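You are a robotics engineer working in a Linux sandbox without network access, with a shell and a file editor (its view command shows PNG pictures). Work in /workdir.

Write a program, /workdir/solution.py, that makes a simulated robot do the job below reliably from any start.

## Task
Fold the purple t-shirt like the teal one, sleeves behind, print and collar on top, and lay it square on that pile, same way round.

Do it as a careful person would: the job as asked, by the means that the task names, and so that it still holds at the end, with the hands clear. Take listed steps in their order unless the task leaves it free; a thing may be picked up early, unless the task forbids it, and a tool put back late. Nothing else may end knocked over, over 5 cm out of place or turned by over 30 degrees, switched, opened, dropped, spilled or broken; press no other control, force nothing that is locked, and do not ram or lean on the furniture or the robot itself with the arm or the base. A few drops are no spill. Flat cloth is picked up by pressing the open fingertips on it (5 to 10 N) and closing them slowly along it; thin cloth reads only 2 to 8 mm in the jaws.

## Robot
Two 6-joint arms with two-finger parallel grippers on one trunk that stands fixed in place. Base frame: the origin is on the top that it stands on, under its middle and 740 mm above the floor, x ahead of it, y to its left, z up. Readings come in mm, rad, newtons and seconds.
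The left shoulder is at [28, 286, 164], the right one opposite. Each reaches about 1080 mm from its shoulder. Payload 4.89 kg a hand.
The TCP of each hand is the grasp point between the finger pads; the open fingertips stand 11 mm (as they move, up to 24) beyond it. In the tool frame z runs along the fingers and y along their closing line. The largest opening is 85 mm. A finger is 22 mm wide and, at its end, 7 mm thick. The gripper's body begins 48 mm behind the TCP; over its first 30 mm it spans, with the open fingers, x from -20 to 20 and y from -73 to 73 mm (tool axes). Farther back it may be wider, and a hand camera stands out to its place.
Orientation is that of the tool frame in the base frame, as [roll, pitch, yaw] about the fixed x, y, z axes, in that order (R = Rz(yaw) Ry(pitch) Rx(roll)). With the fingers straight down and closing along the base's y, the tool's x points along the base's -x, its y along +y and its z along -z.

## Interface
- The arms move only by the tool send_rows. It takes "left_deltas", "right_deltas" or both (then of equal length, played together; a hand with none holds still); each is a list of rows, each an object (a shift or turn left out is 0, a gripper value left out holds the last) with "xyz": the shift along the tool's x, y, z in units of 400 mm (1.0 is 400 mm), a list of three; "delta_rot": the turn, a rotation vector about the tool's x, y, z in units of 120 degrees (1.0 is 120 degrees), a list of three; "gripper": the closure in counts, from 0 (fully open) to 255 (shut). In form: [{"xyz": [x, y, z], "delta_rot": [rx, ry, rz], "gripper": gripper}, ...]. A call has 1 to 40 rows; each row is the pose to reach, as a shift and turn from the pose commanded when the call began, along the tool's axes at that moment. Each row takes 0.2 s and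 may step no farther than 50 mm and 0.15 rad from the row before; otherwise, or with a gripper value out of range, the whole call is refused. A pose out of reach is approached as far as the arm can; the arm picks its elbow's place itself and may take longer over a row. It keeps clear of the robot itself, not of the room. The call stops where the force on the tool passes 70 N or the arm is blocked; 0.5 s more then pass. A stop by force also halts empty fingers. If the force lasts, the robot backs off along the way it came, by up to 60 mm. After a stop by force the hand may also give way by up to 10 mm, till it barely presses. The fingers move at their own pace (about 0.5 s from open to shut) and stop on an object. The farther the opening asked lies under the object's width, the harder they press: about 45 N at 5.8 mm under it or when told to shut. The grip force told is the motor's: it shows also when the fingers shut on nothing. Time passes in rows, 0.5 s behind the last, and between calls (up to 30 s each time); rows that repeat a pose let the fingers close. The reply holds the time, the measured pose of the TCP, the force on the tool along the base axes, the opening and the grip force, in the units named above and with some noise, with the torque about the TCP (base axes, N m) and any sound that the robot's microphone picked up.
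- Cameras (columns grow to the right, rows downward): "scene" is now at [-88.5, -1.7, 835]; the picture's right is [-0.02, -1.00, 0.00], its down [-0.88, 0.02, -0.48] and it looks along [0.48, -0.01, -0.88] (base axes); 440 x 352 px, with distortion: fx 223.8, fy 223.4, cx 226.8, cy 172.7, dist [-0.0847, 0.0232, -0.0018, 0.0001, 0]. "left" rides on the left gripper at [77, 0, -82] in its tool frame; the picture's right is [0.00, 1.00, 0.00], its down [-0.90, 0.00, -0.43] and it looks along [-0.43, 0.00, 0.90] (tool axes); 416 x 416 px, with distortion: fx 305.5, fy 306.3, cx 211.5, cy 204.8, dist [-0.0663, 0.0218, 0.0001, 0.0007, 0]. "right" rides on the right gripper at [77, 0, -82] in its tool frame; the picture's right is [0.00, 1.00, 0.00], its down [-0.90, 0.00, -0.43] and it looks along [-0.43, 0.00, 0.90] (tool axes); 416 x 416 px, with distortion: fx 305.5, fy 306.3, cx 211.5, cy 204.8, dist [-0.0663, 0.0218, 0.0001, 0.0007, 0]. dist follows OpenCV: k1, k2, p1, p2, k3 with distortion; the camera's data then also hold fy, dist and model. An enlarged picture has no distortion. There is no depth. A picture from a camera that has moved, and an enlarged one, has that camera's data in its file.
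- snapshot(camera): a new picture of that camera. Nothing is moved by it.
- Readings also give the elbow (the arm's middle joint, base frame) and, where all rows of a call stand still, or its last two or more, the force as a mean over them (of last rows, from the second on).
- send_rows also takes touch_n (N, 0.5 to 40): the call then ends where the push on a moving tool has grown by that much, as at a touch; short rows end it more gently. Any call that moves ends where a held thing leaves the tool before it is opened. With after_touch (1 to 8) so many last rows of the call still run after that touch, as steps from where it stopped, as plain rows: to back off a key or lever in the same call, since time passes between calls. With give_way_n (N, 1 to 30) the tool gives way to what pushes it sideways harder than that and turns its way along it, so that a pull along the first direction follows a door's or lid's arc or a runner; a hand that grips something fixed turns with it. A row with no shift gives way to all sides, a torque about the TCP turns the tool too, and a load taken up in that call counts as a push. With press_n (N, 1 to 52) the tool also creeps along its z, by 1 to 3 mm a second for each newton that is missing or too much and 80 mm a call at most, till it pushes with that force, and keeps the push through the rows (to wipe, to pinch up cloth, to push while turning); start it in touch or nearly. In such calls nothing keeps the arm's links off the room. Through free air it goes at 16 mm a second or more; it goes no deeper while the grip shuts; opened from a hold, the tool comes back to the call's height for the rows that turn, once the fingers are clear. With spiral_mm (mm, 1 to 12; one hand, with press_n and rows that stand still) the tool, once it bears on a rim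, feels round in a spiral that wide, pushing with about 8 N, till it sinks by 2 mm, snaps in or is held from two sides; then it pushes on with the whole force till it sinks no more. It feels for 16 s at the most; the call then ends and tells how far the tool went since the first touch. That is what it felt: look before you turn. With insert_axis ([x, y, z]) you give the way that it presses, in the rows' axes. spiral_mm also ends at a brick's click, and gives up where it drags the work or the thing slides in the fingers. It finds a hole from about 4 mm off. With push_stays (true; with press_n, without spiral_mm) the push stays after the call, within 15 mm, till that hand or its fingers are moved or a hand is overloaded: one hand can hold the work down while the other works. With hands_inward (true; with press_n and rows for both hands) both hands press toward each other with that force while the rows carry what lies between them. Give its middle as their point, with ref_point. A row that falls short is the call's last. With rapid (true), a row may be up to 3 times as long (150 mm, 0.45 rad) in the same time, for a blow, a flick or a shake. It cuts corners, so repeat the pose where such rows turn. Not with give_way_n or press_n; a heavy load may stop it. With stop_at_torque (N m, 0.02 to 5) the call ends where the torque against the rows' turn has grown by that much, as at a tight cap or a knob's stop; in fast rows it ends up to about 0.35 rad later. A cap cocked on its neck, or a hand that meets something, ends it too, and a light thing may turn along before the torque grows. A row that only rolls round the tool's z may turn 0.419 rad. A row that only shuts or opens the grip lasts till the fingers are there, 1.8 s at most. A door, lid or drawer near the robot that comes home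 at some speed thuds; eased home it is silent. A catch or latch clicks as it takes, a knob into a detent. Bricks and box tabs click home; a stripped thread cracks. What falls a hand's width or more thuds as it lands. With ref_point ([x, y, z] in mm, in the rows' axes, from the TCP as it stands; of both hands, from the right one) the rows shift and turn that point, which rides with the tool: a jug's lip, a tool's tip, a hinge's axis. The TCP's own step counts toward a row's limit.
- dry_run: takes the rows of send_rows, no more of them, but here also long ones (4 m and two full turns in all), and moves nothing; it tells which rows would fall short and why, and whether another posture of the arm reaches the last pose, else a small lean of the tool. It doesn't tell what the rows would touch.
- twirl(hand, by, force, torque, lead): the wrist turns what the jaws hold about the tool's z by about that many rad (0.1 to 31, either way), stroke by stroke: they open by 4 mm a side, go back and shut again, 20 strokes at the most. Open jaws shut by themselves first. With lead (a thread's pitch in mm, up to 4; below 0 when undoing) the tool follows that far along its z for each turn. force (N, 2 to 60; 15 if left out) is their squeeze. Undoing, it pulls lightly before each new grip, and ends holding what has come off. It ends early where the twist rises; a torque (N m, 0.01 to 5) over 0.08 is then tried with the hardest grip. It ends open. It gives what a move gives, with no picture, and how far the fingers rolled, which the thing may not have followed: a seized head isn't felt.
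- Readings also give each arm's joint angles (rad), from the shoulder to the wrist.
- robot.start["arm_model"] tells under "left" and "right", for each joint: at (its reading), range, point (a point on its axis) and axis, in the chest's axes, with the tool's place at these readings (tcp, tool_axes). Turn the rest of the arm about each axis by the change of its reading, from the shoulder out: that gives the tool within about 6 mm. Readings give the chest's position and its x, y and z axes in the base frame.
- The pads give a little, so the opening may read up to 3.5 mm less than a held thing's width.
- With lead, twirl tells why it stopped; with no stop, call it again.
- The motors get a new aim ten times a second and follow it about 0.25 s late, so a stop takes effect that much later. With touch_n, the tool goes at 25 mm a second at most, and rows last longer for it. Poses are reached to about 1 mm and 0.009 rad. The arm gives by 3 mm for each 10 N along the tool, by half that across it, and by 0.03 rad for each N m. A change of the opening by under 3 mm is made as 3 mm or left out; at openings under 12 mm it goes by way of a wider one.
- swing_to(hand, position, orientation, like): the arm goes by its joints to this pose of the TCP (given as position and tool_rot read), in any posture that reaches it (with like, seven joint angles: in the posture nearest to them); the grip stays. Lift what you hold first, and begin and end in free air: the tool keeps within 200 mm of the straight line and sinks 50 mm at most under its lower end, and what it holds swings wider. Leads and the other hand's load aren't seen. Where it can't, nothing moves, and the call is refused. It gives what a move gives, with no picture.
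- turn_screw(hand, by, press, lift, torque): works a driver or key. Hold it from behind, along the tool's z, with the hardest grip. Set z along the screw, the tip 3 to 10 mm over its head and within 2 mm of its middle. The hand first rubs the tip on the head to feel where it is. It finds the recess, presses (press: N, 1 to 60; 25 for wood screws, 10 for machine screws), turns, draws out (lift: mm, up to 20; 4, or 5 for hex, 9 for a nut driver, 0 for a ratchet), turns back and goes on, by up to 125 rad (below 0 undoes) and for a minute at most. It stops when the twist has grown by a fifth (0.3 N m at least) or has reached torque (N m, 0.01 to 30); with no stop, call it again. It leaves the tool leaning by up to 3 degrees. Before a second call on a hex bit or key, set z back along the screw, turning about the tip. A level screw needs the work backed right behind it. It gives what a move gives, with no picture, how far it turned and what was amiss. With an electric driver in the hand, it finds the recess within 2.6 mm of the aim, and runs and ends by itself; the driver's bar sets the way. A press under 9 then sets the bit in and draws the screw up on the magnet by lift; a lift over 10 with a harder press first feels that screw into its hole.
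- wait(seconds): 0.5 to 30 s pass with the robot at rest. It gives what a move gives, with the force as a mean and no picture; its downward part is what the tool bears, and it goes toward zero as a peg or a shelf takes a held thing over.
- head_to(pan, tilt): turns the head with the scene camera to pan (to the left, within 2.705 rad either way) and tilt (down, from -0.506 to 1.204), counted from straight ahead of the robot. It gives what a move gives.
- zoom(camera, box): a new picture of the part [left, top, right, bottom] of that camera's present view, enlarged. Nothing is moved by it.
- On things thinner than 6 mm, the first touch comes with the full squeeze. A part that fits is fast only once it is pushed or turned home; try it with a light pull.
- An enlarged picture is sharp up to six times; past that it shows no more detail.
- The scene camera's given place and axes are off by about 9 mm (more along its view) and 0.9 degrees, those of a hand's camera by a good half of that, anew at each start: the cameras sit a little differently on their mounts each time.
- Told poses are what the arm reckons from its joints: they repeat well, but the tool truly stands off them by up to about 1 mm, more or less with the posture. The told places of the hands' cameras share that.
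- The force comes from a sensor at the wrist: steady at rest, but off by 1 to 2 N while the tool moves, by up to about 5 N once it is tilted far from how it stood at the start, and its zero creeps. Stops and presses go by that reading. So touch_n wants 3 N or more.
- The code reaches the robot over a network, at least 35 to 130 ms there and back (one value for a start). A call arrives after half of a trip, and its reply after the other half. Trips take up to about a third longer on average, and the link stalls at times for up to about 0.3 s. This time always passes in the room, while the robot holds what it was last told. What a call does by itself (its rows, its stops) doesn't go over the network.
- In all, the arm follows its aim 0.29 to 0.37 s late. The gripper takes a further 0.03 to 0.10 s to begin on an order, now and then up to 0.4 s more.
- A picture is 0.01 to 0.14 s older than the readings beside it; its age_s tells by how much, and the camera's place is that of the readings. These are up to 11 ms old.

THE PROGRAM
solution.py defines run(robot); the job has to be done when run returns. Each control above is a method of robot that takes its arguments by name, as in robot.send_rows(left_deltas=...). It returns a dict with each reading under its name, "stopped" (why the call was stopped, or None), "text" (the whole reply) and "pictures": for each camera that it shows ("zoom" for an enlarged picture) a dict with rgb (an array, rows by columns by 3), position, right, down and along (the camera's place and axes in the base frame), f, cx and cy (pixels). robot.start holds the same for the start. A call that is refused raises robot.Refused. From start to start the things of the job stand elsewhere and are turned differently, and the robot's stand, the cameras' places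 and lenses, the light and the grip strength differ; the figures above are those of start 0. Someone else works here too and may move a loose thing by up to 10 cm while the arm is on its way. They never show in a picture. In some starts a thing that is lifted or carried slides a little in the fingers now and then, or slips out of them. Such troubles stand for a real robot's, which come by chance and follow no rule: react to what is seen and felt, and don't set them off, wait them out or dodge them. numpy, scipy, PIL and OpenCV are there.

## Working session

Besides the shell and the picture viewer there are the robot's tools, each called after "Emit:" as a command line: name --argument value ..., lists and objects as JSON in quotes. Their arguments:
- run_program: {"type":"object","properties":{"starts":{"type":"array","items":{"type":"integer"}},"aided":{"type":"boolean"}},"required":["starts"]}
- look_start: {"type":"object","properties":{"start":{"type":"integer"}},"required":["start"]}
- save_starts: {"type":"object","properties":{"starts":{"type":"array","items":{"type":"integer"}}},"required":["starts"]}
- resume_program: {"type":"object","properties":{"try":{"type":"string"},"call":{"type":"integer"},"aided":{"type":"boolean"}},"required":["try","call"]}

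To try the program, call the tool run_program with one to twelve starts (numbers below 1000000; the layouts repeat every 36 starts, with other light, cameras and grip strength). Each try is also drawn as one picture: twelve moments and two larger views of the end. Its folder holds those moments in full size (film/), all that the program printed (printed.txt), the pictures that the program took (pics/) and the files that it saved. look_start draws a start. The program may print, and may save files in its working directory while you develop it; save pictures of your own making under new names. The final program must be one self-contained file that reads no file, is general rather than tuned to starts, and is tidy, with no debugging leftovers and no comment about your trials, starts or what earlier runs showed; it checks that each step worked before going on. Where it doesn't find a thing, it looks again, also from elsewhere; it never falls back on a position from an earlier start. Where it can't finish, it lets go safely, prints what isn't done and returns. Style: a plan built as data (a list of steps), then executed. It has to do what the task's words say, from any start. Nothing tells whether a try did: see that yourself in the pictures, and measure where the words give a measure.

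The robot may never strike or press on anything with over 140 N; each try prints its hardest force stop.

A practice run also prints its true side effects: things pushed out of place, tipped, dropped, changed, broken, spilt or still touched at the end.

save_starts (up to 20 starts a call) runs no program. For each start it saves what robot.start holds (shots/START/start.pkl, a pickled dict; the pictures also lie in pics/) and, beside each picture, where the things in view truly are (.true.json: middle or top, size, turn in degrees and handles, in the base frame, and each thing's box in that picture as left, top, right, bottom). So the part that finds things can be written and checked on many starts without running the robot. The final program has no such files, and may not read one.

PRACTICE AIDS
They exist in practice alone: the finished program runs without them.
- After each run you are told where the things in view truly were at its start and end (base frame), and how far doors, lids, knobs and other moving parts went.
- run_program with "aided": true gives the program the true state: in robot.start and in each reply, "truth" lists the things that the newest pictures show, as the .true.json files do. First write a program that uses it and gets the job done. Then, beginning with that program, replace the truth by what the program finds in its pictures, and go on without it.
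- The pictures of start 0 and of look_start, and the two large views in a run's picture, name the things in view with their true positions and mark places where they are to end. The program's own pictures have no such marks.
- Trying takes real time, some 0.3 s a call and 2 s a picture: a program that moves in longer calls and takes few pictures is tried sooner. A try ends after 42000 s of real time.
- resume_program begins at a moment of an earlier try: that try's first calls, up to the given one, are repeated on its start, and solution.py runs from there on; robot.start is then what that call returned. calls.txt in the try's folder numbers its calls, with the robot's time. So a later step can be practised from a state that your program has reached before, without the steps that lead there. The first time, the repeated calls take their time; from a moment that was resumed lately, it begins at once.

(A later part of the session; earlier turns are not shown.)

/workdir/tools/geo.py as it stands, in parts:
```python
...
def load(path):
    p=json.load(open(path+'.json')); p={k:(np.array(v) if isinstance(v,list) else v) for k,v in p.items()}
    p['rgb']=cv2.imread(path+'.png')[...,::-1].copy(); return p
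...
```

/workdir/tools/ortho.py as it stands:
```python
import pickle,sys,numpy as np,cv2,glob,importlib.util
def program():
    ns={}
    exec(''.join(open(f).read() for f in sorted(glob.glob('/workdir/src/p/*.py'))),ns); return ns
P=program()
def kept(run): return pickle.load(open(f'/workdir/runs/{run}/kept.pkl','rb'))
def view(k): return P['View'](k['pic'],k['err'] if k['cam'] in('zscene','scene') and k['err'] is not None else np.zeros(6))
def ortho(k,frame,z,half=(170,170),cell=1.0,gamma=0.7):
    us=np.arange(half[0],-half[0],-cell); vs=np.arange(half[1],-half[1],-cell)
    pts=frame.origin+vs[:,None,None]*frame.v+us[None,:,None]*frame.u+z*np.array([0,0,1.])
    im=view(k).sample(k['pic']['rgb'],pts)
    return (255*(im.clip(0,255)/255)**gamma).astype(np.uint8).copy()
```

```bash
cd /workdir && cat src/p/3_rig.py src/p/4_moves.py
```

```text
# ---------------------------------------------------------------- the robot

PARKED = {hand: (vec(560, 170 * SIDE[hand], 380), aim(-1.0 * SIDE[hand])) for hand in HANDS}
ASIDE = {hand: (vec(480, 495 * SIDE[hand], 300), aim(0)) for hand in HANDS}
HANDS_APART = 84
ROW_TURN = 0.145
EMPTY = 0.8  # the jaws read less than this with no cloth in them


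class Rig:
    """Moves the hands through waypoints, each a dict of hand: (position, rotation or None)."""

    def __init__(self, robot):
        self.robot, self.reply = robot, robot.start
        self.pose = {hand: self.measured(hand) for hand in HANDS}
        self.holding = set()
        self.parking = dict(PARKED)
        self.head = None
        self.error = np.zeros(6)

    def measured(self, hand):
        return (np.array(self.reply[hand + "_position"], float),
                Rotation.from_euler("xyz", self.reply[hand + "_tool_rot"]))

    def position(self, hand):
        return self.pose[hand][0]

    def width(self, hand):
        return self.reply[hand + "_width"]

    def rows(self, waypoints, step, gap=HANDS_APART):
        """The waypoints cut into rows."""
        hands = [hand for hand in HANDS if any(hand in waypoint for waypoint in waypoints)]
        rows = [{hand: self.pose[hand] for hand in hands}]
        for waypoint in waypoints:
            start, goal = rows[-1], dict(rows[-1])
            for hand, (position, rotation) in waypoint.items():
                wish = start[hand][1] if rotation is None else rotation
                goal[hand] = position, leaned(hand, position, wish)
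            rows += stretch_rows(start, goal, step)
        gaps = [hand_gap({**self.pose, **row}) for row in rows]
        if min(gaps) < min(gap, gaps[0] - 5):
            raise OutOfReach("the hands would meet")
        return rows[1:]

    def deltas(self, rows, openings=()):
        """The rows as the robot takes them; openings are for the first rows, None for no change."""
        calls = {}
        for hand in rows[0]:
            position, rotation = self.pose[hand]
            to_tool = rotation.inv()
            deltas = [{"xyz": (to_tool.apply(row[hand][0] - position) / 400).tolist(),
                       "delta_rot": ((to_tool * row[hand][1]).as_rotvec() / np.radians(120)).tolist()}
                      for row in rows]
            for delta, opening in zip(deltas, openings):
                if opening is not None:
                    delta["gripper"] = int(round(255 * (1 - opening / FULL_OPENING)))
            calls[hand + "_deltas"] = deltas
        return calls

    def miss(self, row):
        return max(length(self.position(hand) - position) for hand, (position, _) in row.items())

    def send(self, rows, openings=(), **options):
        """Plays the rows and checks that the hands still hold what they held."""
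        self.reply = self.robot.send_rows(**self.deltas(rows, openings), **options)
        plain = not (options or self.reply["stopped"])
        for hand, wanted in rows[-1].items():
            reached = self.measured(hand)
            distance, angle = apart(reached, wanted)
            self.pose[hand] = wanted if plain and distance <= 3 and angle <= 0.03 else reached
        slipped = {hand for hand in self.holding if self.width(hand) < EMPTY}
        self.holding -= slipped
        if slipped:
            raise Trouble(f"the cloth slipped out of the {' and the '.join(slipped)} hand")

    def move(self, *waypoints, step=48, opening=None, rest=0):
        """Goes through the waypoints. Where the arms narrowly miss a row, they go on with the next."""
        rows = waypoints + waypoints[-1:] * rest
        for _ in range(7):
            rows = self.rows(rows, step)
            self.send(rows[:40], [opening])
            misses = [self.miss(row) for row in rows[:40]]
            done = len(misses) if misses[-1] <= 12 else np.argmin(misses) + 1
            rows = rows[done:]
            if self.reply["stopped"] or misses[done - 1] > (28 if rows else 12):
                break
            if not rows:
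                return
        raise Trouble(f"a move fell short ({self.reply['stopped'] or 'out of reach'})")

    def touch_down(self, waypoint):
        """Lowers the hands to the waypoint, or gently onto what they meet."""
        self.send(self.rows([waypoint], step=20), touch_n=8)
        if self.miss(waypoint) > 28:
            raise Trouble("something is in the fingers' way")

    def tauten(self, shifts):
        """Shifts the hands till the cloth between them pulls, and eases them back a little."""
        waypoint = {hand: (self.position(hand) + shift, None) for hand, shift in shifts.items()}
        self.send(self.rows([waypoint], step=20), touch_n=4)
        self.move({hand: (self.position(hand) - 10 * unit(shift), None) for hand, shift in shifts.items()})

    def hindrances(self, *waypoints):
        """The hands that could not follow the waypoints, or "both" if they would be in each other's way."""
        try:
            rows = self.rows(waypoints, step=48, gap=HANDS_APART + 6)
        except OutOfReach:
            return {"both"}
        rows = [{hand: (with_margin(position), rotation) for hand, (position, rotation) in row.items()}
                for row in rows]
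        calls = -(-len(rows) // 40)
        for k in range(calls):
            lines = self.robot.dry_run(**self.deltas(rows[k::calls]))["text"].splitlines()
            faults = [line for line in lines if "short" in line]
            if faults:
                return {"both" if "other arm" in line else line.split()[0] for line in faults}
        return set()

    def shut(self, hands, openings, **options):
        """Shuts the fingers by way of these openings and checks that there is cloth in them."""
        self.send([{hand: self.pose[hand] for hand in hands}] * len(openings), openings, **options)
        self.holding |= {hand for hand in hands if self.width(hand) >= EMPTY}
        if not self.holding.issuperset(hands):
            raise Trouble("the fingers shut on nothing")

    def pinch(self, hands, opening):
        """Picks up flat cloth: presses the open fingertips on it and closes them slowly."""
        self.shut(hands, [None, None] + list(np.linspace(opening, 0, 5)[1:]), press_n=7)

    def release(self, shifts, opening):
        """Opens the fingers, shifts each hand off the cloth and lifts it clear."""
        self.holding -= set(shifts)
        waypoints = [{hand: (self.position(hand) + share * shift + rise * UP, None)
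                      for hand, shift in shifts.items()} for share, rise in ((0, 0), (1, 0), (1, 70))]
        self.send(self.rows(waypoints, step=45, gap=0), [opening])

    def park(self):
        """Takes both hands out of the scene camera's view of the table, one by one if need be."""
        for hands in (HANDS, HANDS[:1], HANDS[1:], HANDS[:1]):
            away = {hand: self.position(hand) for hand in hands
                    if length(self.position(hand) - self.parking[hand][0]) > 10}
            if away:
                with suppress(Trouble):
                    self.move({hand: (at(place, max(place[2], 160)), None) for hand, place in away.items()},
                              {hand: self.parking[hand] for hand in away})

    def zoom(self, points):
        """An enlarged picture of the scene camera that shows these points."""
        pixels = View(self.head).pixel(points)
        size = self.head["rgb"].shape[1::-1]
        box = np.concatenate([np.clip(pixels.min(0), 0, size), np.clip(pixels.max(0) + 1, 0, size)])
        return self.robot.zoom(camera="scene", box=[int(side) for side in box])["pictures"]["zoom"]

    def look(self, low, high):
        """The scene camera's view of the box between these corners."""
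        return View(self.zoom(box_corners(low, high)), self.error)

    def hand_view(self, hand):
        return View(self.robot.snapshot(camera=hand)["pictures"][hand])


def apart(pose, other):
    """The distance and the angle between two poses."""
    return length(pose[0] - other[0]), (pose[1].inv() * other[1]).magnitude()


def with_margin(position):
    """A position by the camera post, moved a little nearer to it."""
    outward = at(position, 0)
    return position - 6 * unit(outward) * (length(outward) < 3 * POST_RADIUS)


def hand_gap(poses):
    """How near the two hands' axes come, from the fingertips to the wrists."""
    along = np.linspace(FINGERTIPS, -WRIST_BACK, 8)[:, None]
    left, right = (poses[hand][0] + along * poses[hand][1].apply(UP) for hand in HANDS)
    return np.linalg.norm(left[:, None] - right, axis=-1).min()


def stretch_rows(start, goal, step):
    """Even rows from start to goal, none of them longer than step or turning too far."""
    count = 1
    while count <= 200:
        rows = [{hand: between(hand, start[hand], goal[hand], (k + 1) / count) for hand in goal}
                for k in range(count)]
        steps = [apart(a[hand], b[hand]) for a, b in zip([start] + rows, rows) for hand in goal]
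        excess = np.divide(steps, (step, ROW_TURN)).max()
        if excess <= 1:
            return rows
        count = max(count + 1, int(count * excess))
    raise OutOfReach("the way leads over an arm's base")


def between(hand, start, goal, share):
    """The pose at this share of the way from start to goal, the way round that the wrist can turn."""
    position = start[0] + share * (goal[0] - start[0])
    turn = (start[1].inv() * goal[1]).as_rotvec()
    roll = wrist_roll(hand, *goal) - wrist_roll(hand, *start)
    if abs(turn[2] + roll) > np.pi and length(turn) > 0.1:
        turn -= 2 * np.pi * unit(turn)
    return position, leaned(hand, position, start[1] * Rotation.from_rotvec(share * turn))


# ---------------------------------------------------------------- ways of handling cloth

LEVEL = Rotation.identity()
Way = namedtuple("Way", "cost hand style rotation wrists")  # for one hand to pinch and follow a route


def tipped(way, tilt, turn=0.0):
    """A turn about the vertical, then a tilt that puts the wrist ahead of the fingers along way."""
    return Rotation.from_rotvec(tilt * unit(np.cross(UP, way))) * Rotation.from_euler("z", turn)


def tool_poses(hand, track, rotation):
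    """The TCP's poses for a track: two above the pinch, those along the track, and two clear of its end."""
    start, (end, last) = track[0][0], track[-1]
    off = end + 55 * at(last.apply(UP), 0) + 14 * UP
    poses = []
    for place, change in [(start + 90 * UP, LEVEL), (start + 42 * UP, LEVEL), *track,
                          (off, last), (off + 70 * UP, last)]:
        wish = change * rotation
        fingers = leaned(hand, place - FINGERTIPS * wish.apply(UP), wish).apply(UP)
        poses.append((place - FINGERTIPS * fingers + 11 * length(fingers[:2]) * UP, wish))
    return poses


def strain(hand, places, fingers):
    """For fingertips at these places, pointing along fingers: where the wrist has to be, how far the hand
    has to lean for that, and how near it comes to its own shoulder."""
    wrists = places - (FINGERTIPS + WRIST_BACK) * fingers
    x, y, _ = (wrists - ARM_BASE[hand]).T
    room = np.hypot(x, y)
    cramped = np.maximum(WRIST_ROOM - room, 0)
    wrists[:, :2] += np.column_stack([x, y]) * (cramped / room)[:, None]
    angles = np.arctan2(y, x) - SIDE[hand] * np.arccos(WRIST_ASIDE / (room + cramped))
    shoulders = ARM_BASE[hand][:2] + WRIST_ASIDE * np.column_stack([np.cos(angles), np.sin(angles)])
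    gaps = [np.linalg.norm((places - back * fingers)[:, :2] - shoulders, axis=1) for back in (0, 80)]
    return wrists, cramped / WRIST_BACK / np.abs(fingers[:, 2]), np.min(gaps)


def find_ways(hand, route, styles, closing, stiffness):
    """The least awkward ways for a hand to do its part, its fingers closing along closing."""
    ways = []
    for style, heading in itertools.product(styles, (closing + QUARTER, closing - QUARTER)):
        places, changes = zip(*route(hand, style))
        places, changes = np.array(places), Rotation.concatenate(changes)
        outward = toward(heading) @ unit(at(places[0] - ARM_BASE[hand], 0))
        for slant in (0, 0.13, -0.13, 0.26, -0.26, 0.39, -0.39, 0.52, -0.52):
            rotation = aim(heading, QUARTER + slant)
            wrists, leans, gap = strain(hand, places, changes.apply(rotation.apply(UP)))
            if leans[0] < 0.08 and leans.max() < 0.9 and gap > 66:
                cost = styles[style] + 4 * abs(slant) - 0.8 * outward + 20 * leans[0]
                cost += stiffness * (leans.max() + max(100 - gap, 0) / 150)
                ways.append(Way(cost, hand, style, rotation, wrists))
    return sorted(ways, key=lambda way: way.cost)[:160]


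def wrists_meet(ways):
    return any(np.linalg.norm(one.wrists - other.wrists, axis=1).min() < HANDS_APART + 7
               for one, other in itertools.combinations(ways, 2))


class Hold:
    """Cloth in the fingers, on its way along a route."""

    def __init__(self, rig, route, ways):
        self.rig, self.route, self.ways = rig, route, ways
        self.hands = [way.hand for way in ways]
        self.passed = 3

    def waypoints(self):
        tracks = [tool_poses(way.hand, self.route(way.hand, way.style), way.rotation) for way in self.ways]
        return [dict(zip(self.hands, poses)) for poses in zip(*tracks)]

    def advance(self, count=None, **options):
        """Goes on by so many places of the route, or to its end."""
        waypoints = self.waypoints()[self.passed:-2][:count]
        self.passed += len(waypoints)
        self.rig.move(*waypoints, **options)

    def slip_off(self, opening):
        """Opens a little and draws the fingers off, so that the cloth's edge falls flat."""
        end, off = self.waypoints()[-3:-1]
        self.rig.release({hand: off[hand][0] - end[hand][0] for hand in self.hands}, opening)


def pick_up(rig, route, styles, closing, opening, hands=HANDS, stiffness=0):
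    """Pinches the cloth in the least awkward way in which the hands can follow the route.

    route(hand, style) gives a track: the places of the fingertips from the pinch on, each with the
    hand's turn since the pinch. Each hand takes one of the styles, {style: cost}. The stiffer the
    cloth, the more it costs if a hand has to lean on the way.
    """
    choices = itertools.product(*(find_ways(hand, route, styles, closing, stiffness) for hand in hands))
    hopeless, trials = set(), 0
    for ways in sorted(choices, key=lambda ways: sum(way.cost for way in ways)):
        if trials > 250 or not hopeless.isdisjoint(map(id, ways)) or wrists_meet(ways):
            continue
        hold = Hold(rig, route, ways)
        waypoints = hold.waypoints()
        hindrances = rig.hindrances(*waypoints)
        if not hindrances:
            rig.move(*waypoints[:2], opening=opening)
            rig.touch_down(waypoints[2])
            rig.pinch(hands, opening)
            return hold
        hopeless |= {id(way) for way in ways if way.hand in hindrances}
        trials += 1
    raise OutOfReach("the hands cannot get at the cloth")


def fold_track(start, end, tilt):
    """Carries the cloth over in an arc that is a little flatter than it would allow."""
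    return [(start + (end - start) * (1 - np.cos(np.pi * share)) / 2
             + 0.35 * np.sin(np.pi * share) * length(end - start) * UP, tipped(end - start, tilt * share))
            for share in np.linspace(0, 1, 9)]


def trailing_curve(hanging, drag):
    """(distance still to go, height) for laying down hanging cloth so that it trails.

    Along a parabola the cloth settles with no slack; the drag on top of that pulls it smooth.
    """
    return [(hanging * share ** 2 + drag * share, hanging * share)
            for share in (1.06, 0.98, 0.88, 0.75, 0.6, 0.45, 0.3, 0.15, 0)]


def off_pile(pile, points):
    """How far the points lie outside the pile, seen from above."""
    u, v = pile.frame.local(points)
    u, v = np.abs(u) - pile.width / 2, np.abs(v) - pile.length / 2
    return np.hypot(np.maximum(u, 0), np.maximum(v, 0)) + np.minimum(np.maximum(u, v), 0)


def choose_site(edge, pile):
    """Where the shirt can lie flat, face down: a frame from the middle of its hem to its collar.

    On a shallow table the collar end hangs over the far edge.
    """
    half = [(0, 0), (75, 0), (152, 0), (152, 70), (152, 140), (152, 210), (152, 270), (190, 240),
            (215, 280), (232, 305), (190, 365), (132, 395), (52, 430)]
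    shape = np.array(half + [(-u, v) for u, v in half[1:]] + [(0, 100), (0, 200), (0, 300)], float)
    cuffs, pinched = shape[:, 1] == 280, np.isin(shape[:, 1], (0, 240, 280))
    natural = 0.0 if pile.frame.v[0] < 0 else np.pi
    origins = grid(np.arange(POST_RADIUS + 9.0, edge - 50, 8), np.arange(-240.0, 241, 8)).reshape(-1, 1, 3)
    best = None
    for angle in natural + np.radians(np.arange(-24, 25, 4)):
        points = origins + shape[:, :1] * toward(angle + QUARTER) + shape[:, 1:] * toward(angle)
        beyond, room = points[..., 0] - edge, off_pile(pile, points)
        crowding = [(beyond + 15, 1), (beyond[:, cuffs].max(1, keepdims=True) + 50, 30),
                    (55 - room, 3), (15 - room, 10), (40 - room[:, pinched], 15),
                    (np.abs(points[..., 1]) - 400, 2), (35 - points[..., 0], 10)]
        crowding += [(POST_RADIUS + gap - np.linalg.norm(points, axis=-1), weight)
                     for gap, weight in ((45, 12), (17, 40))]
        crowding += [(gap - np.linalg.norm(points - base, axis=-1), weight)
                     for base in ARM_BASE.values() for gap, weight in ((215, 4), (150, 25))]
        cost = sum(weight * np.maximum(depth, 0).sum(1) for depth, weight in crowding)
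        cost += 200 * abs(angle - natural) + 0.1 * np.linalg.norm(points.mean(1) - vec(390, 0), axis=-1)
        if best is None or cost.min() < best[0]:
            best = cost.min(), Frame(origins[cost.argmin(), 0], angle)
    return best[1]
```

```bash
cd /workdir && cat exp/hf.py; cat src/wrap.py
```

```text
# ---- experiment: hem first
FOLD_V=206
def choose_site(edge, pile):
    half = [(0, 0), (75, 0), (152, 0), (152, 70), (152, 140), (152, 210), (152, 270), (190, 240),
            (215, 280), (232, 305), (190, 365), (132, 395), (52, 430)]
    drag = max(POST_RADIUS + 9 + BODY_LENGTH + 5 - edge, 0)
    half = [(u, v - drag * (v > 200)) for u, v in half]
    shape = np.array(half + [(-u, v) for u, v in half[1:]] + [(0, 100), (0, 200)], float)
    pinched = (shape[:, 1] == 0) | (np.abs(shape[:, 0]) > 180)
    origins = grid(np.array([POST_RADIUS + 9.0]), np.arange(-240.0, 241, 4)).reshape(-1, 1, 3)
    points = origins + shape[:, :1] * toward(QUARTER) + shape[:, 1:] * toward(0)
    room = off_pile(pile, points)
    crowding = [(35 - room, 3), (10 - room, 10), (25 - room[:, pinched], 5), (np.abs(points[..., 1]) - 400, 2)]
    crowding += [(gap - np.linalg.norm(points - base, axis=-1), weight)
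                 for base in ARM_BASE.values() for gap, weight in ((215, 2), (150, 25))]
    cost = sum(weight * np.maximum(depth, 0).sum(1) for depth, weight in crowding)
    cost += 0.1 * np.linalg.norm(points.mean(1) - vec(390, 0), axis=-1)
    return Frame(origins[cost.argmin(), 0], 0.0)

def fold_wide(self):
    rig, frame = self.rig, self.body.frame
    drag = max(self.overhang() + 5, 10)
    collar, top = BODY_LENGTH - drag, 80 + 1.15 * drag
    styles = {(tilt, 10 + 4 * self.tries + more): cost + more / 25
              for tilt, cost in FOLDING_TILTS.items() for more in (0, 10, 22)}
    def route(hand, style):
        tilt, inside = style
        side = self.side[hand]
        u, v = frame.local(self.body.corners[side])
        end = collar - 45 + inside
        start = self.off_the_pile(frame.point(u - 16 * side, v + inside, 4), -side * frame.u, 24)
        u = frame.local(start)[0]
        curve = [(inside + 15, top / 2, 0), (inside + 5, top, 0), (end - 230, max(0.85 * top, 150), 0),
                 (end - 130, 140, 0), (end - 60, 85, 0), (end - 20, 45, 0.6), (end, 14, 1)]
        return [(start, LEVEL)] + [(frame.point(u + 2 * side, max(v, inside + 5), z), tipped(frame.v, share * tilt)) for v, z, share in curve]
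    hold = pick_up(rig, route, styles, frame.angle, 36)
    hold.advance(5, step=36, rest=1)
    view = rig.look(frame.point(260, collar - 240), frame.point(-260, collar + 80))
    with suppress(Trouble):
        u, v = frame.local(Outline(view, view.colour("purple"), CLOTH_TOP, "purple shirt").rim)
        seen = v[np.abs(u) < 75].max(initial=0); log('COLLAR', round(collar), round(seen))
        collar = np.clip(seen, collar - 75, collar + 60)
    hold.advance()
    hold.slip_off(24)

def check_half(self):
    outline = self.look_at_shirt(8)
    frame, corners = hem_corners(outline, self.site.angle, 4)
    u, v = frame.local(outline.rim)
    self.half = Frame(frame.point(0, -FOLD_V), frame.angle)
    log('HALF', frame.origin.round(), round(frame.angle, 2), 'width', round(length(corners[1] - corners[-1])), 'length', round(v.max()), 'u', round(u.min()), round(u.max()))

def fold_short(self, hand, height):
    side, frame = self.side[hand], self.half
    self.follow_pile()
    def fold(v):
        out = side * rim_span(self.outline, frame, [v])[side > 0][0] - 13
        start = self.off_the_pile(frame.point(side * out, v, 6), -side * frame.u, 40)
        out = side * frame.local(start)[0]
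        return start, frame.point(side * (2 * (89 + 0.1 * (out - 143)) - out), v, height)
    stations = ((275, 378), (222, 330))[VARIANT[0]]
    styles = {(tilt, more): cost + more / 15 for tilt, cost in FOLDING_TILTS.items() for more in (0, 15)}
    def route(which, style):
        tilt, more = style
        return fold_track(*fold(stations[0] + more * (1 if VARIANT[0] else -1) if which == hand else stations[1] + more), tilt)
    hold = pick_up(self.rig, route, styles, frame.angle + QUARTER, 36)
    hold.advance()
    hold.slip_off(24)
def short_left(self): fold_short(self, 'left', 16)
def short_right(self): fold_short(self, 'right', 24)
def see_left(self): self.look_at_shirt(8)
def check_packet(self): self.look_at_shirt(12)
VARIANT=[0]
PLAN[:]=PLAN[:9]+[Step(f.__name__,f,[f]) for f in (fold_wide,check_half,short_left,see_left,short_right,check_packet)]+[Step('stack',Job.stack,[check_packet]),PLAN[-1]]

MOCK=False; FORCE=False
_run=run
SETBACKS=2; CAP=290
def top_views(job):
    rig=job.rig; p=job.pile.frame; hand='left' if p.origin[1]>0 else 'right'; q=aim(0,QUARTER+0.3)
    for P in (at(p.origin,400)+vec(70,0),at(p.origin,400)+vec(150,-60*SIDE[hand])):
        if not rig.hindrances({hand:(P,q),OTHER[hand]:(vec(560,300*SIDE[OTHER[hand]],380),None)}):
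            rig.move({hand:(P,q),OTHER[hand]:(vec(560,300*SIDE[OTHER[hand]],380),None)},opening=85,rest=1); rig.hand_view(hand); break
    rig.park()
def run(robot):
    spy=Spy(robot); VARIANT[0]=int(round(robot.start['pictures']['scene']['f']*10))%2; log('VARIANT',VARIANT)
    def wrapped(f):
        def g(job):
            spy.job=job; spy.tag=f.__name__
            try:
                f(job)
                if f.__name__=='check_pile' and FORCE and job.edge>520 and not job.tries: raise Trouble('forced')
            except Exception as e:
                log('!!',f.__name__,repr(e))
                if f.__name__!='check_pile': raise
            finally:
                if f.__name__=='check_pile':
                    spy.tag='top'
                    with suppress(Trouble): top_views(job)
                spy.save()
            if f.__name__ in('survey','lay_face_down'): log('site',job.edge,job.pile.frame.origin.round(),round(job.pile.frame.angle,2),job.site.origin,round(job.site.angle,2))
        return g
    lp=Job.sight_shoulders
    def sight_shoulders(job,frame,expected):
        r=lp(job,frame,expected); log('COLLAR',round(expected),np.round(r),'edge',job.edge); return r
    Job.sight_shoulders=sight_shoulders
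    sd=Rig.send
    def send(rig,rows,openings=(),**o):
        try: sd(rig,rows,openings,**o)
        finally:
            if not o and rig.miss(rows[-1])>12: log('   MISS',[(h,np.round(p[0]).tolist()) for h,p in rows[-1].items()],rig.reply['text'][:500].replace('\n',' | '))
    Rig.send=send
    pu=pick_up
    def pick(*a,**k):
        h=pu(*a,**k); log('WAYS',[(w.hand[0],w.style,np.round(w.rotation.apply([1,0,0])[:2],1).tolist(),np.round(w.rotation.apply(UP)[:2],2).tolist(),round(w.cost,1)) for w in h.ways]); return h
    globals()['pick_up']=pick
    W={s.action:wrapped(s.action) for s in PLAN}
    PLAN[:]=[s._replace(action=W[s.action],back_to=[W[b] for b in s.back_to]) for s in PLAN]
    try: _run(spy)
    except Exception as e: print(repr(e)); log(traceback.format_exc())
    spy.save()

# ======== development wrapper ========
import pickle, time, traceback
_out=open('log.txt','w')
def log(*a): print(*a,file=_out,flush=True)
SPY=[]; CAP=330
class Cap(Exception): pass
class Spy:
    def __init__(s,robot):
        SPY.append(s); s._r=robot; s.start=robot.start; s.Refused=robot.Refused; s.tag=''; s.kept=[]; s.t0=time.time(); s.last=robot.start; s.things={}; s.shirt=None; s.note(robot.start)
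    def note(s,r):
        T=r.get('truth')
        if T:
            for t in (T['things'] if isinstance(T,dict) else T):
                s.things[t['name']]=t
                if 'purple' in t['name']: s.shirt=t
    def __getattr__(s,name):
        def call(**k):
            if s.last['clock']>CAP: raise Cap('time cap')
            r=getattr(s._r,name)(**k); s.note(r)
            if 'left_position' in r: s.last=r
            if name=='dry_run':
                if 'short' in r['text']: log('   dry:',r['text'][:210].replace('\n',' | '))
            elif name in('snapshot','zoom'):
                for c,p in r['pictures'].items():
                    s.kept.append(dict(cam=('z'+k['camera'] if name=='zoom' else c),tag=s.tag,pic=p,truth=s.shirt,things=dict(s.things),t=s.last['clock'],err=getattr(s,'job',None) and s.job.rig.error,
                        cmd={h:(np.array(s.last[h+'_position']),Rotation.from_euler('xyz',s.last[h+'_tool_rot'])) for h in HANDS}))
            else:
                hs=[h for h in HANDS if h+'_deltas' in k]
                log(s.tag,name,len(k[hs[0]+'_deltas']) if hs else '','P' if 'press_n' in k else '','t',r['clock'],'real',round(time.time()-s.t0),r['stopped'] or '',*[f"{h[0]}{np.round(r[h+'_position']).astype(int).tolist()} w{r[h+'_width']}" for h in hs])
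                if 'short' in r['text'][:400] or 'sound' in r['text'] or 'thud' in r['text']: log('      text:',[l[:200] for l in r['text'].split('\n') if 'short' in l or 'sound' in l or 'thud' in l])
            return r
        return call
    def save(s): pickle.dump(s.kept,open('kept.pkl','wb'))
```

Emit:
save_starts --starts '[68,104,140,51,87,123,65,101,137,48,84,120,49,85,121,38,74,110]'

```text
shots/68: start.pkl, pics/000_scene.true.json, pics/000_right.true.json, pics/000_left.true.json
shots/104: start.pkl, pics/000_scene.true.json, pics/000_right.true.json, pics/000_left.true.json
shots/140: start.pkl, pics/000_scene.true.json, pics/000_right.true.json, pics/000_left.true.json
shots/51: start.pkl, pics/000_scene.true.json, pics/000_right.true.json, pics/000_left.true.json
shots/87: start.pkl, pics/000_scene.true.json, pics/000_right.true.json, pics/000_left.true.json
shots/123: start.pkl, pics/000_scene.true.json, pics/000_right.true.json, pics/000_left.true.json
shots/65: start.pkl, pics/000_scene.true.json, pics/000_right.true.json, pics/000_left.true.json
shots/101: start.pkl, pics/000_scene.true.json, pics/000_right.true.json, pics/000_left.true.json
shots/137: start.pkl, pics/000_scene.true.json, pics/000_right.true.json, pics/000_left.true.json
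shots/48: start.pkl, pics/000_scene.true.json, pics/000_right.true.json, pics/000_left.true.json
shots/84: start.pkl, pics/000_scene.true.json, pics/000_right.true.json, pics/000_left.true.json
shots/120: start.pkl, pics/000_scene.true.json, pics/000_right.true.json, pics/000_left.true.json
shots/49: start.pkl, pics/000_scene.true.json, pics/000_right.true.json, pics/000_left.true.json
shots/85: start.pkl, pics/000_scene.true.json, pics/000_right.true.json, pics/000_left.true.json
shots/121: start.pkl, pics/000_scene.true.json, pics/000_right.true.json, pics/000_left.true.json
shots/38: start.pkl, pics/000_scene.true.json, pics/000_right.true.json, pics/000_left.true.json
shots/74: start.pkl, pics/000_scene.true.json, pics/000_right.true.json, pics/000_left.true.json
shots/110: start.pkl, pics/000_scene.true.json, pics/000_right.true.json, pics/000_left.true.json
```

```bash
cd /workdir && python3 - <<'E'
import pickle
for L in (32,15,29,12,13,2):
    o=[]
    for k in range(4):
        s=L+36*k
        try:
            d=pickle.load(open(f'shots/{s}/start.pkl','rb')); o.append((s,int(round(d['pictures']['scene']['f']*10))%2))
        except Exception as e: o.append((s,None))
    print(L,o)
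E
grep -n "hem first" solution.py; cat tools/tops.py | head -40
```

```text
32 [(32, 1), (68, 1), (104, 1), (140, 0)]
15 [(15, 0), (51, 0), (87, 0), (123, 0)]
29 [(29, 0), (65, 1), (101, 0), (137, 1)]
12 [(12, 0), (48, 1), (84, 0), (120, 1)]
13 [(13, 0), (49, 1), (85, 0), (121, 0)]
2 [(2, 0), (38, 1), (74, 1), (110, 1)]
403:    """The first sighting's corners, the cleanest in all of them first. A raised one seems to shift."""
1555:# ---- experiment: hem first
import sys,re; sys.path.insert(0,'/workdir/tools')
from ortho import *
R=[]
for run in sys.argv[1].split(','):
  for d in sorted(glob.glob(f'/workdir/runs/{run}_start*')):
    name=d.split('/')[-1]
    try: K=kept(name)
    except Exception: continue
    T=[k for k in K if k['tag']=='top' and k['cam'] in('left','right')]
    if not T: continue
    k=T[0]; lines=open(d+'/log.txt').read().split('\n'); s=[l for l in lines if l.startswith('site')][0].split()
    F=P['find_pile'](view([k for k in K if k['tag']=='survey'][-1])).frame
    c=1.5; im=ortho(k,F,55,half=(132,145),cell=c); h,ww=im.shape[:2]
    cv2.rectangle(im,(int(ww/2-94.5/c),int(h/2-114.5/c)),(int(ww/2+94.5/c),int(h/2+114.5/c)),(255,255,0),1)
    col=[l for l in lines if l.startswith('COLLAR')]
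    m=''.join(re.findall(r'\[\s*(-?\d+)',col[0])[:1]) if col else ''
    cv2.putText(im,f"{name[1:3]}_{name[9:]} e{float(s[1]):.0f} a{np.degrees(float(s[-1])):.0f} m{m}",(2,11),0,0.4,(255,255,0),1)
    R.append((round(float(s[1])/50),float(s[-1]),im))
R.sort(key=lambda r:r[:2]); A=[r[2] for r in R]; m=9
A+=[A[0]*0]*(-len(A)%m)
cv2.imwrite('/workdir/view/b.png',np.vstack([np.hstack(A[i:i+m]) for i in range(0,len(A),m)])[...,::-1])
```

Emit:
run_program --starts '[32,140,15,51,29,65,12,48,13,49,2,38]' --aided true

```text
start 32: the program ran to its end; ended at 130 s after 111 calls; force stops 3, the hardest at 90 N; side effects: none; picture: runs/035_start32/film.png
truly, at the start (base frame, mm): purple t-shirt middle [179.0, -66.0, 24.0], its own corners (two of the hem, then the upper outer ends) [[206.0, -53.0, 1.0], [182.0, -46.0, 1.0], [136.0, -99.0, 1.0], [178.0, 16.0, 7.0]], the middle of its top edge [191.0, -126.0, 10.0], 23% lying open
truly, at the end (base frame, mm): purple t-shirt middle [197.0, -59.0, 6.0], its own corners (two of the hem, then the upper outer ends) [[302.0, -213.0, 15.0], [298.0, 87.0, 16.0], [239.0, 85.0, 13.0], [240.0, -240.0, 2.0]], the middle of its top edge [306.0, -62.0, 2.0], 50% lying open; folded teal t-shirt middle [37.0, 217.0, 31.0], turned 94.0 degrees; folded yellow t-shirt middle [37.0, 212.0, 10.0], turned 91.0 degrees
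Could not short_left: a move fell short (stopped in row 13 (left hand): the force on the tool passed its limit at 90 N (the readings are from after the stop) (hand on the other arm); the commanded pose is now the measured one).
Could not short_left: a move fell short (stopped in row 3 (right hand): the force on the tool passed its limit at 86 N (the readings are from after the stop); the commanded pose is now the measured one).
Could not short_left: a move fell short (stopped in row 3 (left hand): the force on the tool passed its limit at 87 N (the readings are from after the stop) (hand on the other arm); the commanded pose is now the measured one).
Not done: short_left; see_left; short_right; check_packet; stack; see it lie square, print up.

start 140: the program ran to its end; ended at 151 s after 86 calls; force stops 0; side effects: none; picture: runs/035_start140/film.png
truly, at the start (base frame, mm): purple t-shirt middle [179.0, -66.0, 24.0], its own corners (two of the hem, then the upper outer ends) [[206.0, -53.0, 1.0], [182.0, -46.0, 1.0], [136.0, -99.0, 1.0], [178.0, 16.0, 7.0]], the middle of its top edge [191.0, -126.0, 10.0], 23% lying open
truly, at the end (base frame, mm): purple t-shirt middle [163.0, -97.0, 19.0], its own corners (two of the hem, then the upper outer ends) [[167.0, 151.0, 51.0], [149.0, 11.0, 3.0], [140.0, -271.0, 8.0], [227.0, -52.0, 1.0]], the middle of its top edge [172.0, -259.0, 5.0], 29% lying open
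Could not see the hem lie flat: the hem does not lie flat.
Could not see the hem lie flat: the hem does not lie flat.
Could not see the hem lie flat: the hem does not lie flat.
Not done: see the hem lie flat; lay it on its face; see it lie face down; see it lie spread; fold_wide; check_half; short_left; see_left; short_right; check_packet; stack; see it lie square, print up.

start 15: the program ran to its end; ended at 99 s after 211 calls; force stops 0; side effects: none; picture: runs/035_start15/film.png
truly, at the start (base frame, mm): purple t-shirt middle [229.0, -34.0, 24.0], its own corners (two of the hem, then the upper outer ends) [[259.0, -28.0, 1.0], [237.0, -15.0, 1.0], [179.0, -56.0, 1.0], [248.0, 46.0, 7.0]], the middle of its top edge [227.0, -95.0, 10.0], 23% lying open
truly, at the end (base frame, mm): purple t-shirt middle [204.0, -75.0, 9.0], its own corners (two of the hem, then the upper outer ends) [[335.0, -225.0, 2.0], [307.0, 75.0, 2.0], [173.0, 135.0, 28.0], [159.0, -308.0, 11.0]], the middle of its top edge [133.0, -61.0, 2.0], 51% lying open
Could not lay it on its face: the hands cannot get at the cloth.
Could not lay it on its face: the hands cannot get at the cloth.
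Could not lay it on its face: the hands cannot get at the cloth.
Not done: lay it on its face; see it lie face down; see it lie spread; fold_wide; check_half; short_left; see_left; short_right; check_packet; stack; see it lie square, print up.

start 51: the program ran to its end; ended at 94 s after 211 calls; force stops 0; side effects: none; picture: runs/035_start51/film.png
truly, at the start (base frame, mm): purple t-shirt middle [229.0, -34.0, 24.0], its own corners (two of the hem, then the upper outer ends) [[259.0, -28.0, 1.0], [237.0, -15.0, 1.0], [179.0, -56.0, 1.0], [248.0, 46.0, 7.0]], the middle of its top edge [227.0, -95.0, 10.0], 23% lying open; folded teal t-shirt middle [210.0, 234.0, 31.0], turned 87.0 degrees; folded yellow t-shirt middle [212.0, 234.0, 10.0], turned 84.0 degrees
truly, at the end (base frame, mm): purple t-shirt middle [209.0, -77.0, 10.0], its own corners (two of the hem, then the upper outer ends) [[339.0, -221.0, 2.0], [314.0, 74.0, 2.0], [163.0, 142.0, 26.0], [161.0, -304.0, 10.0]], the middle of its top edge [125.0, -62.0, 6.0], 51% lying open
Could not lay it on its face: the hands cannot get at the cloth.
Could not lay it on its face: the hands cannot get at the cloth.
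Could not lay it on its face: the hands cannot get at the cloth.
Not done: lay it on its face; see it lie face down; see it lie spread; fold_wide; check_half; short_left; see_left; short_right; check_packet; stack; see it lie square, print up.

start 29: the program ran to its end; ended at 142 s after 111 calls; force stops 0; side effects: none; picture: runs/035_start29/film.png
truly, at the start (base frame, mm): purple t-shirt middle [156.0, -90.0, 24.0], its own corners (two of the hem, then the upper outer ends) [[185.0, -80.0, 1.0], [162.0, -70.0, 1.0], [110.0, -118.0, 1.0], [164.0, -8.0, 7.0]], the middle of its top edge [162.0, -151.0, 10.0], 23% lying open; folded teal t-shirt middle [241.0, 245.0, 31.0], turned 91.0 degrees; folded yellow t-shirt middle [243.0, 242.0, 10.0], turned 89.0 degrees
truly, at the end (base frame, mm): purple t-shirt middle [290.0, -104.0, 10.0], its own corners (two of the hem, then the upper outer ends) [[389.0, -244.0, 19.0], [396.0, -70.0, 10.0], [261.0, -72.0, 21.0], [318.0, -210.0, 8.0]], the middle of its top edge [393.0, -86.0, 2.0], 39% lying open
Could not short_right: something is in the fingers' way.
Could not short_right: something is in the fingers' way.
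Could not short_right: something is in the fingers' way.
Not done: short_right; check_packet; stack; see it lie square, print up.

start 65: the program ran to its end; ended at 133 s after 158 calls; force stops 2, the hardest at 87 N; side effects: none; picture: runs/035_start65/film.png
truly, at the start (base frame, mm): purple t-shirt middle [156.0, -90.0, 24.0], its own corners (two of the hem, then the upper outer ends) [[185.0, -80.0, 1.0], [162.0, -70.0, 1.0], [110.0, -118.0, 1.0], [164.0, -8.0, 7.0]], the middle of its top edge [162.0, -151.0, 10.0], 23% lying open; folded teal t-shirt middle [241.0, 245.0, 31.0], turned 91.0 degrees; folded yellow t-shirt middle [243.0, 242.0, 10.0], turned 89.0 degrees
truly, at the end (base frame, mm): purple t-shirt middle [287.0, -90.0, 7.0], its own corners (two of the hem, then the upper outer ends) [[377.0, -233.0, 21.0], [387.0, 33.0, 15.0], [334.0, 56.0, 16.0], [307.0, -221.0, 8.0]], the middle of its top edge [388.0, -105.0, 2.0], 47% lying open; folded teal t-shirt middle [241.0, 245.0, 31.0], turned 91.0 degrees; folded yellow t-shirt middle [243.0, 242.0, 10.0], turned 89.0 degrees
Could not short_left: a move fell short (stopped in row 11 (left hand): the force on the tool passed its limit at 87 N (the readings are from after the stop) (hand on the other arm); the commanded pose is now the measured one).
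Could not short_left: a move fell short (out of reach).
Could not short_left: a move fell short (stopped in row 3 (left hand): the arm was blocked (hand on the other arm); the commanded pose is now the measured one).
Not done: short_left; see_left; short_right; check_packet; stack; see it lie square, print up.

start 12: the program ran to its end; ended at 100 s after 217 calls; force stops 0; side effects: none; picture: runs/035_start12/film.png
truly, at the start (base frame, mm): purple t-shirt middle [270.0, -157.0, 24.0], its own corners (two of the hem, then the upper outer ends) [[299.0, -148.0, 1.0], [276.0, -137.0, 1.0], [222.0, -182.0, 1.0], [282.0, -75.0, 7.0]], the middle of its top edge [272.0, -217.0, 10.0], 23% lying open; folded teal t-shirt middle [207.0, 218.0, 31.0], turned 71.0 degrees; folded yellow t-shirt middle [209.0, 212.0, 10.0], turned 69.0 degrees
truly, at the end (base frame, mm): purple t-shirt middle [222.0, -80.0, 10.0], its own corners (two of the hem, then the upper outer ends) [[386.0, -226.0, 2.0], [358.0, 67.0, 3.0], [172.0, 135.0, 44.0], [154.0, -308.0, 11.0]], the middle of its top edge [135.0, -64.0, 2.0], 61% lying open
Could not lay it on its face: the hands cannot get at the cloth.
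Could not lay it on its face: the hands cannot get at the cloth.
Could not lay it on its face: the hands cannot get at the cloth.
Not done: lay it on its face; see it lie face down; see it lie spread; fold_wide; check_half; short_left; see_left; short_right; check_packet; stack; see it lie square, print up.

start 48: the program ran to its end; ended at 92 s after 217 calls; force stops 0; side effects: none; picture: runs/035_start48/film.png
truly, at the start (base frame, mm): purple t-shirt middle [270.0, -157.0, 24.0], its own corners (two of the hem, then the upper outer ends) [[299.0, -148.0, 1.0], [276.0, -137.0, 1.0], [222.0, -182.0, 1.0], [282.0, -75.0, 7.0]], the middle of its top edge [272.0, -217.0, 10.0], 23% lying open; folded teal t-shirt middle [207.0, 218.0, 31.0], turned 71.0 degrees; folded yellow t-shirt middle [209.0, 212.0, 10.0], turned 69.0 degrees
truly, at the end (base frame, mm): purple t-shirt middle [220.0, -91.0, 12.0], its own corners (two of the hem, then the upper outer ends) [[394.0, -240.0, 2.0], [377.0, 52.0, 2.0], [153.0, 136.0, 29.0], [170.0, -272.0, 33.0]], the middle of its top edge [149.0, -70.0, 3.0], 61% lying open
Could not lay it on its face: the hands cannot get at the cloth.
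Could not lay it on its face: the hands cannot get at the cloth.
Could not lay it on its face: the hands cannot get at the cloth.
Not done: lay it on its face; see it lie face down; see it lie spread; fold_wide; check_half; short_left; see_left; short_right; check_packet; stack; see it lie square, print up.

start 13: the program ran to its end; ended at 92 s after 211 calls; force stops 0; side effects: none; picture: runs/035_start13/film.png
truly, at the start (base frame, mm): purple t-shirt middle [236.0, -50.0, 24.0], its own corners (two of the hem, then the upper outer ends) [[262.0, -34.0, 1.0], [237.0, -29.0, 1.0], [197.0, -88.0, 1.0], [225.0, 32.0, 7.0]], the middle of its top edge [256.0, -107.0, 10.0], 23% lying open
truly, at the end (base frame, mm): purple t-shirt middle [225.0, -92.0, 10.0], its own corners (two of the hem, then the upper outer ends) [[398.0, -255.0, 2.0], [409.0, 36.0, 4.0], [157.0, 127.0, 43.0], [144.0, -317.0, 11.0]], the middle of its top edge [154.0, -69.0, 2.0], 68% lying open
Could not lay it on its face: the hands cannot get at the cloth.
Could not lay it on its face: the hands cannot get at the cloth.
Could not lay it on its face: the hands cannot get at the cloth.
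Not done: lay it on its face; see it lie face down; see it lie spread; fold_wide; check_half; short_left; see_left; short_right; check_packet; stack; see it lie square, print up.

start 49: the program ran to its end; ended at 78 s after 211 calls; force stops 0; side effects: none; picture: runs/035_start49/film.png
truly, at the start (base frame, mm): purple t-shirt middle [236.0, -50.0, 24.0], its own corners (two of the hem, then the upper outer ends) [[262.0, -34.0, 1.0], [237.0, -29.0, 1.0], [197.0, -88.0, 1.0], [225.0, 32.0, 7.0]], the middle of its top edge [256.0, -107.0, 10.0], 23% lying open
truly, at the end (base frame, mm): purple t-shirt middle [221.0, -75.0, 9.0], its own corners (two of the hem, then the upper outer ends) [[389.0, -223.0, 2.0], [366.0, 76.0, 2.0], [170.0, 121.0, 42.0], [148.0, -308.0, 12.0]], the middle of its top edge [116.0, -62.0, 2.0], 63% lying open
Could not lay it on its face: the hands cannot get at the cloth.
Could not lay it on its face: the hands cannot get at the cloth.
Could not lay it on its face: the hands cannot get at the cloth.
Not done: lay it on its face; see it lie face down; see it lie spread; fold_wide; check_half; short_left; see_left; short_right; check_packet; stack; see it lie square, print up.

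start 2: the program ran to its end; ended at 138 s after 107 calls; force stops 0; side effects: none; picture: runs/035_start2/film.png
truly, at the start (base frame, mm): purple t-shirt middle [257.0, -36.0, 24.0], its own corners (two of the hem, then the upper outer ends) [[288.0, -38.0, 1.0], [270.0, -20.0, 1.0], [203.0, -45.0, 1.0], [295.0, 37.0, 7.0]], the middle of its top edge [240.0, -95.0, 10.0], 23% lying open
truly, at the end (base frame, mm): purple t-shirt middle [314.0, -92.0, 10.0], its own corners (two of the hem, then the upper outer ends) [[426.0, -218.0, 2.0], [416.0, -39.0, 35.0], [306.0, -99.0, 34.0], [342.0, -199.0, 14.0]], the middle of its top edge [418.0, -56.0, 2.0], 37% lying open
Could not short_right: something is in the fingers' way.
Could not short_right: something is in the fingers' way.
Could not short_right: something is in the fingers' way.
Not done: short_right; check_packet; stack; see it lie square, print up.

start 38: the program ran to its end; ended at 127 s after 188 calls; force stops 3, the hardest at 125 N; side effects: none; picture: runs/035_start38/film.png
truly, at the start (base frame, mm): purple t-shirt middle [257.0, -36.0, 24.0], its own corners (two of the hem, then the upper outer ends) [[288.0, -38.0, 1.0], [270.0, -20.0, 1.0], [203.0, -45.0, 1.0], [295.0, 37.0, 7.0]], the middle of its top edge [240.0, -95.0, 10.0], 23% lying open
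truly, at the end (base frame, mm): purple t-shirt middle [317.0, -81.0, 6.0], its own corners (two of the hem, then the upper outer ends) [[426.0, -224.0, 18.0], [415.0, 64.0, 9.0], [345.0, 147.0, 7.0], [336.0, -318.0, 6.0]], the middle of its top edge [425.0, -83.0, 2.0], 54% lying open; folded teal t-shirt middle [125.0, 217.0, 31.0], turned 106.0 degrees; folded yellow t-shirt middle [126.0, 209.0, 10.0], turned 104.0 degrees
Could not short_left: a move fell short (out of reach).
Could not short_left: a move fell short (stopped in row 3 (left hand): the force on the tool passed its limit at 125 N (the readings are from after the stop) (hand on the other arm); the commanded pose is now the measured one).
Could not short_left: a move fell short (stopped in row 3 (left hand): the force on the tool passed its limit at 90 N (the readings are from after the stop) (hand on the other arm); the commanded pose is now the measured one).
Not done: short_left; see_left; short_right; check_packet; stack; see it lie square, print up.
```

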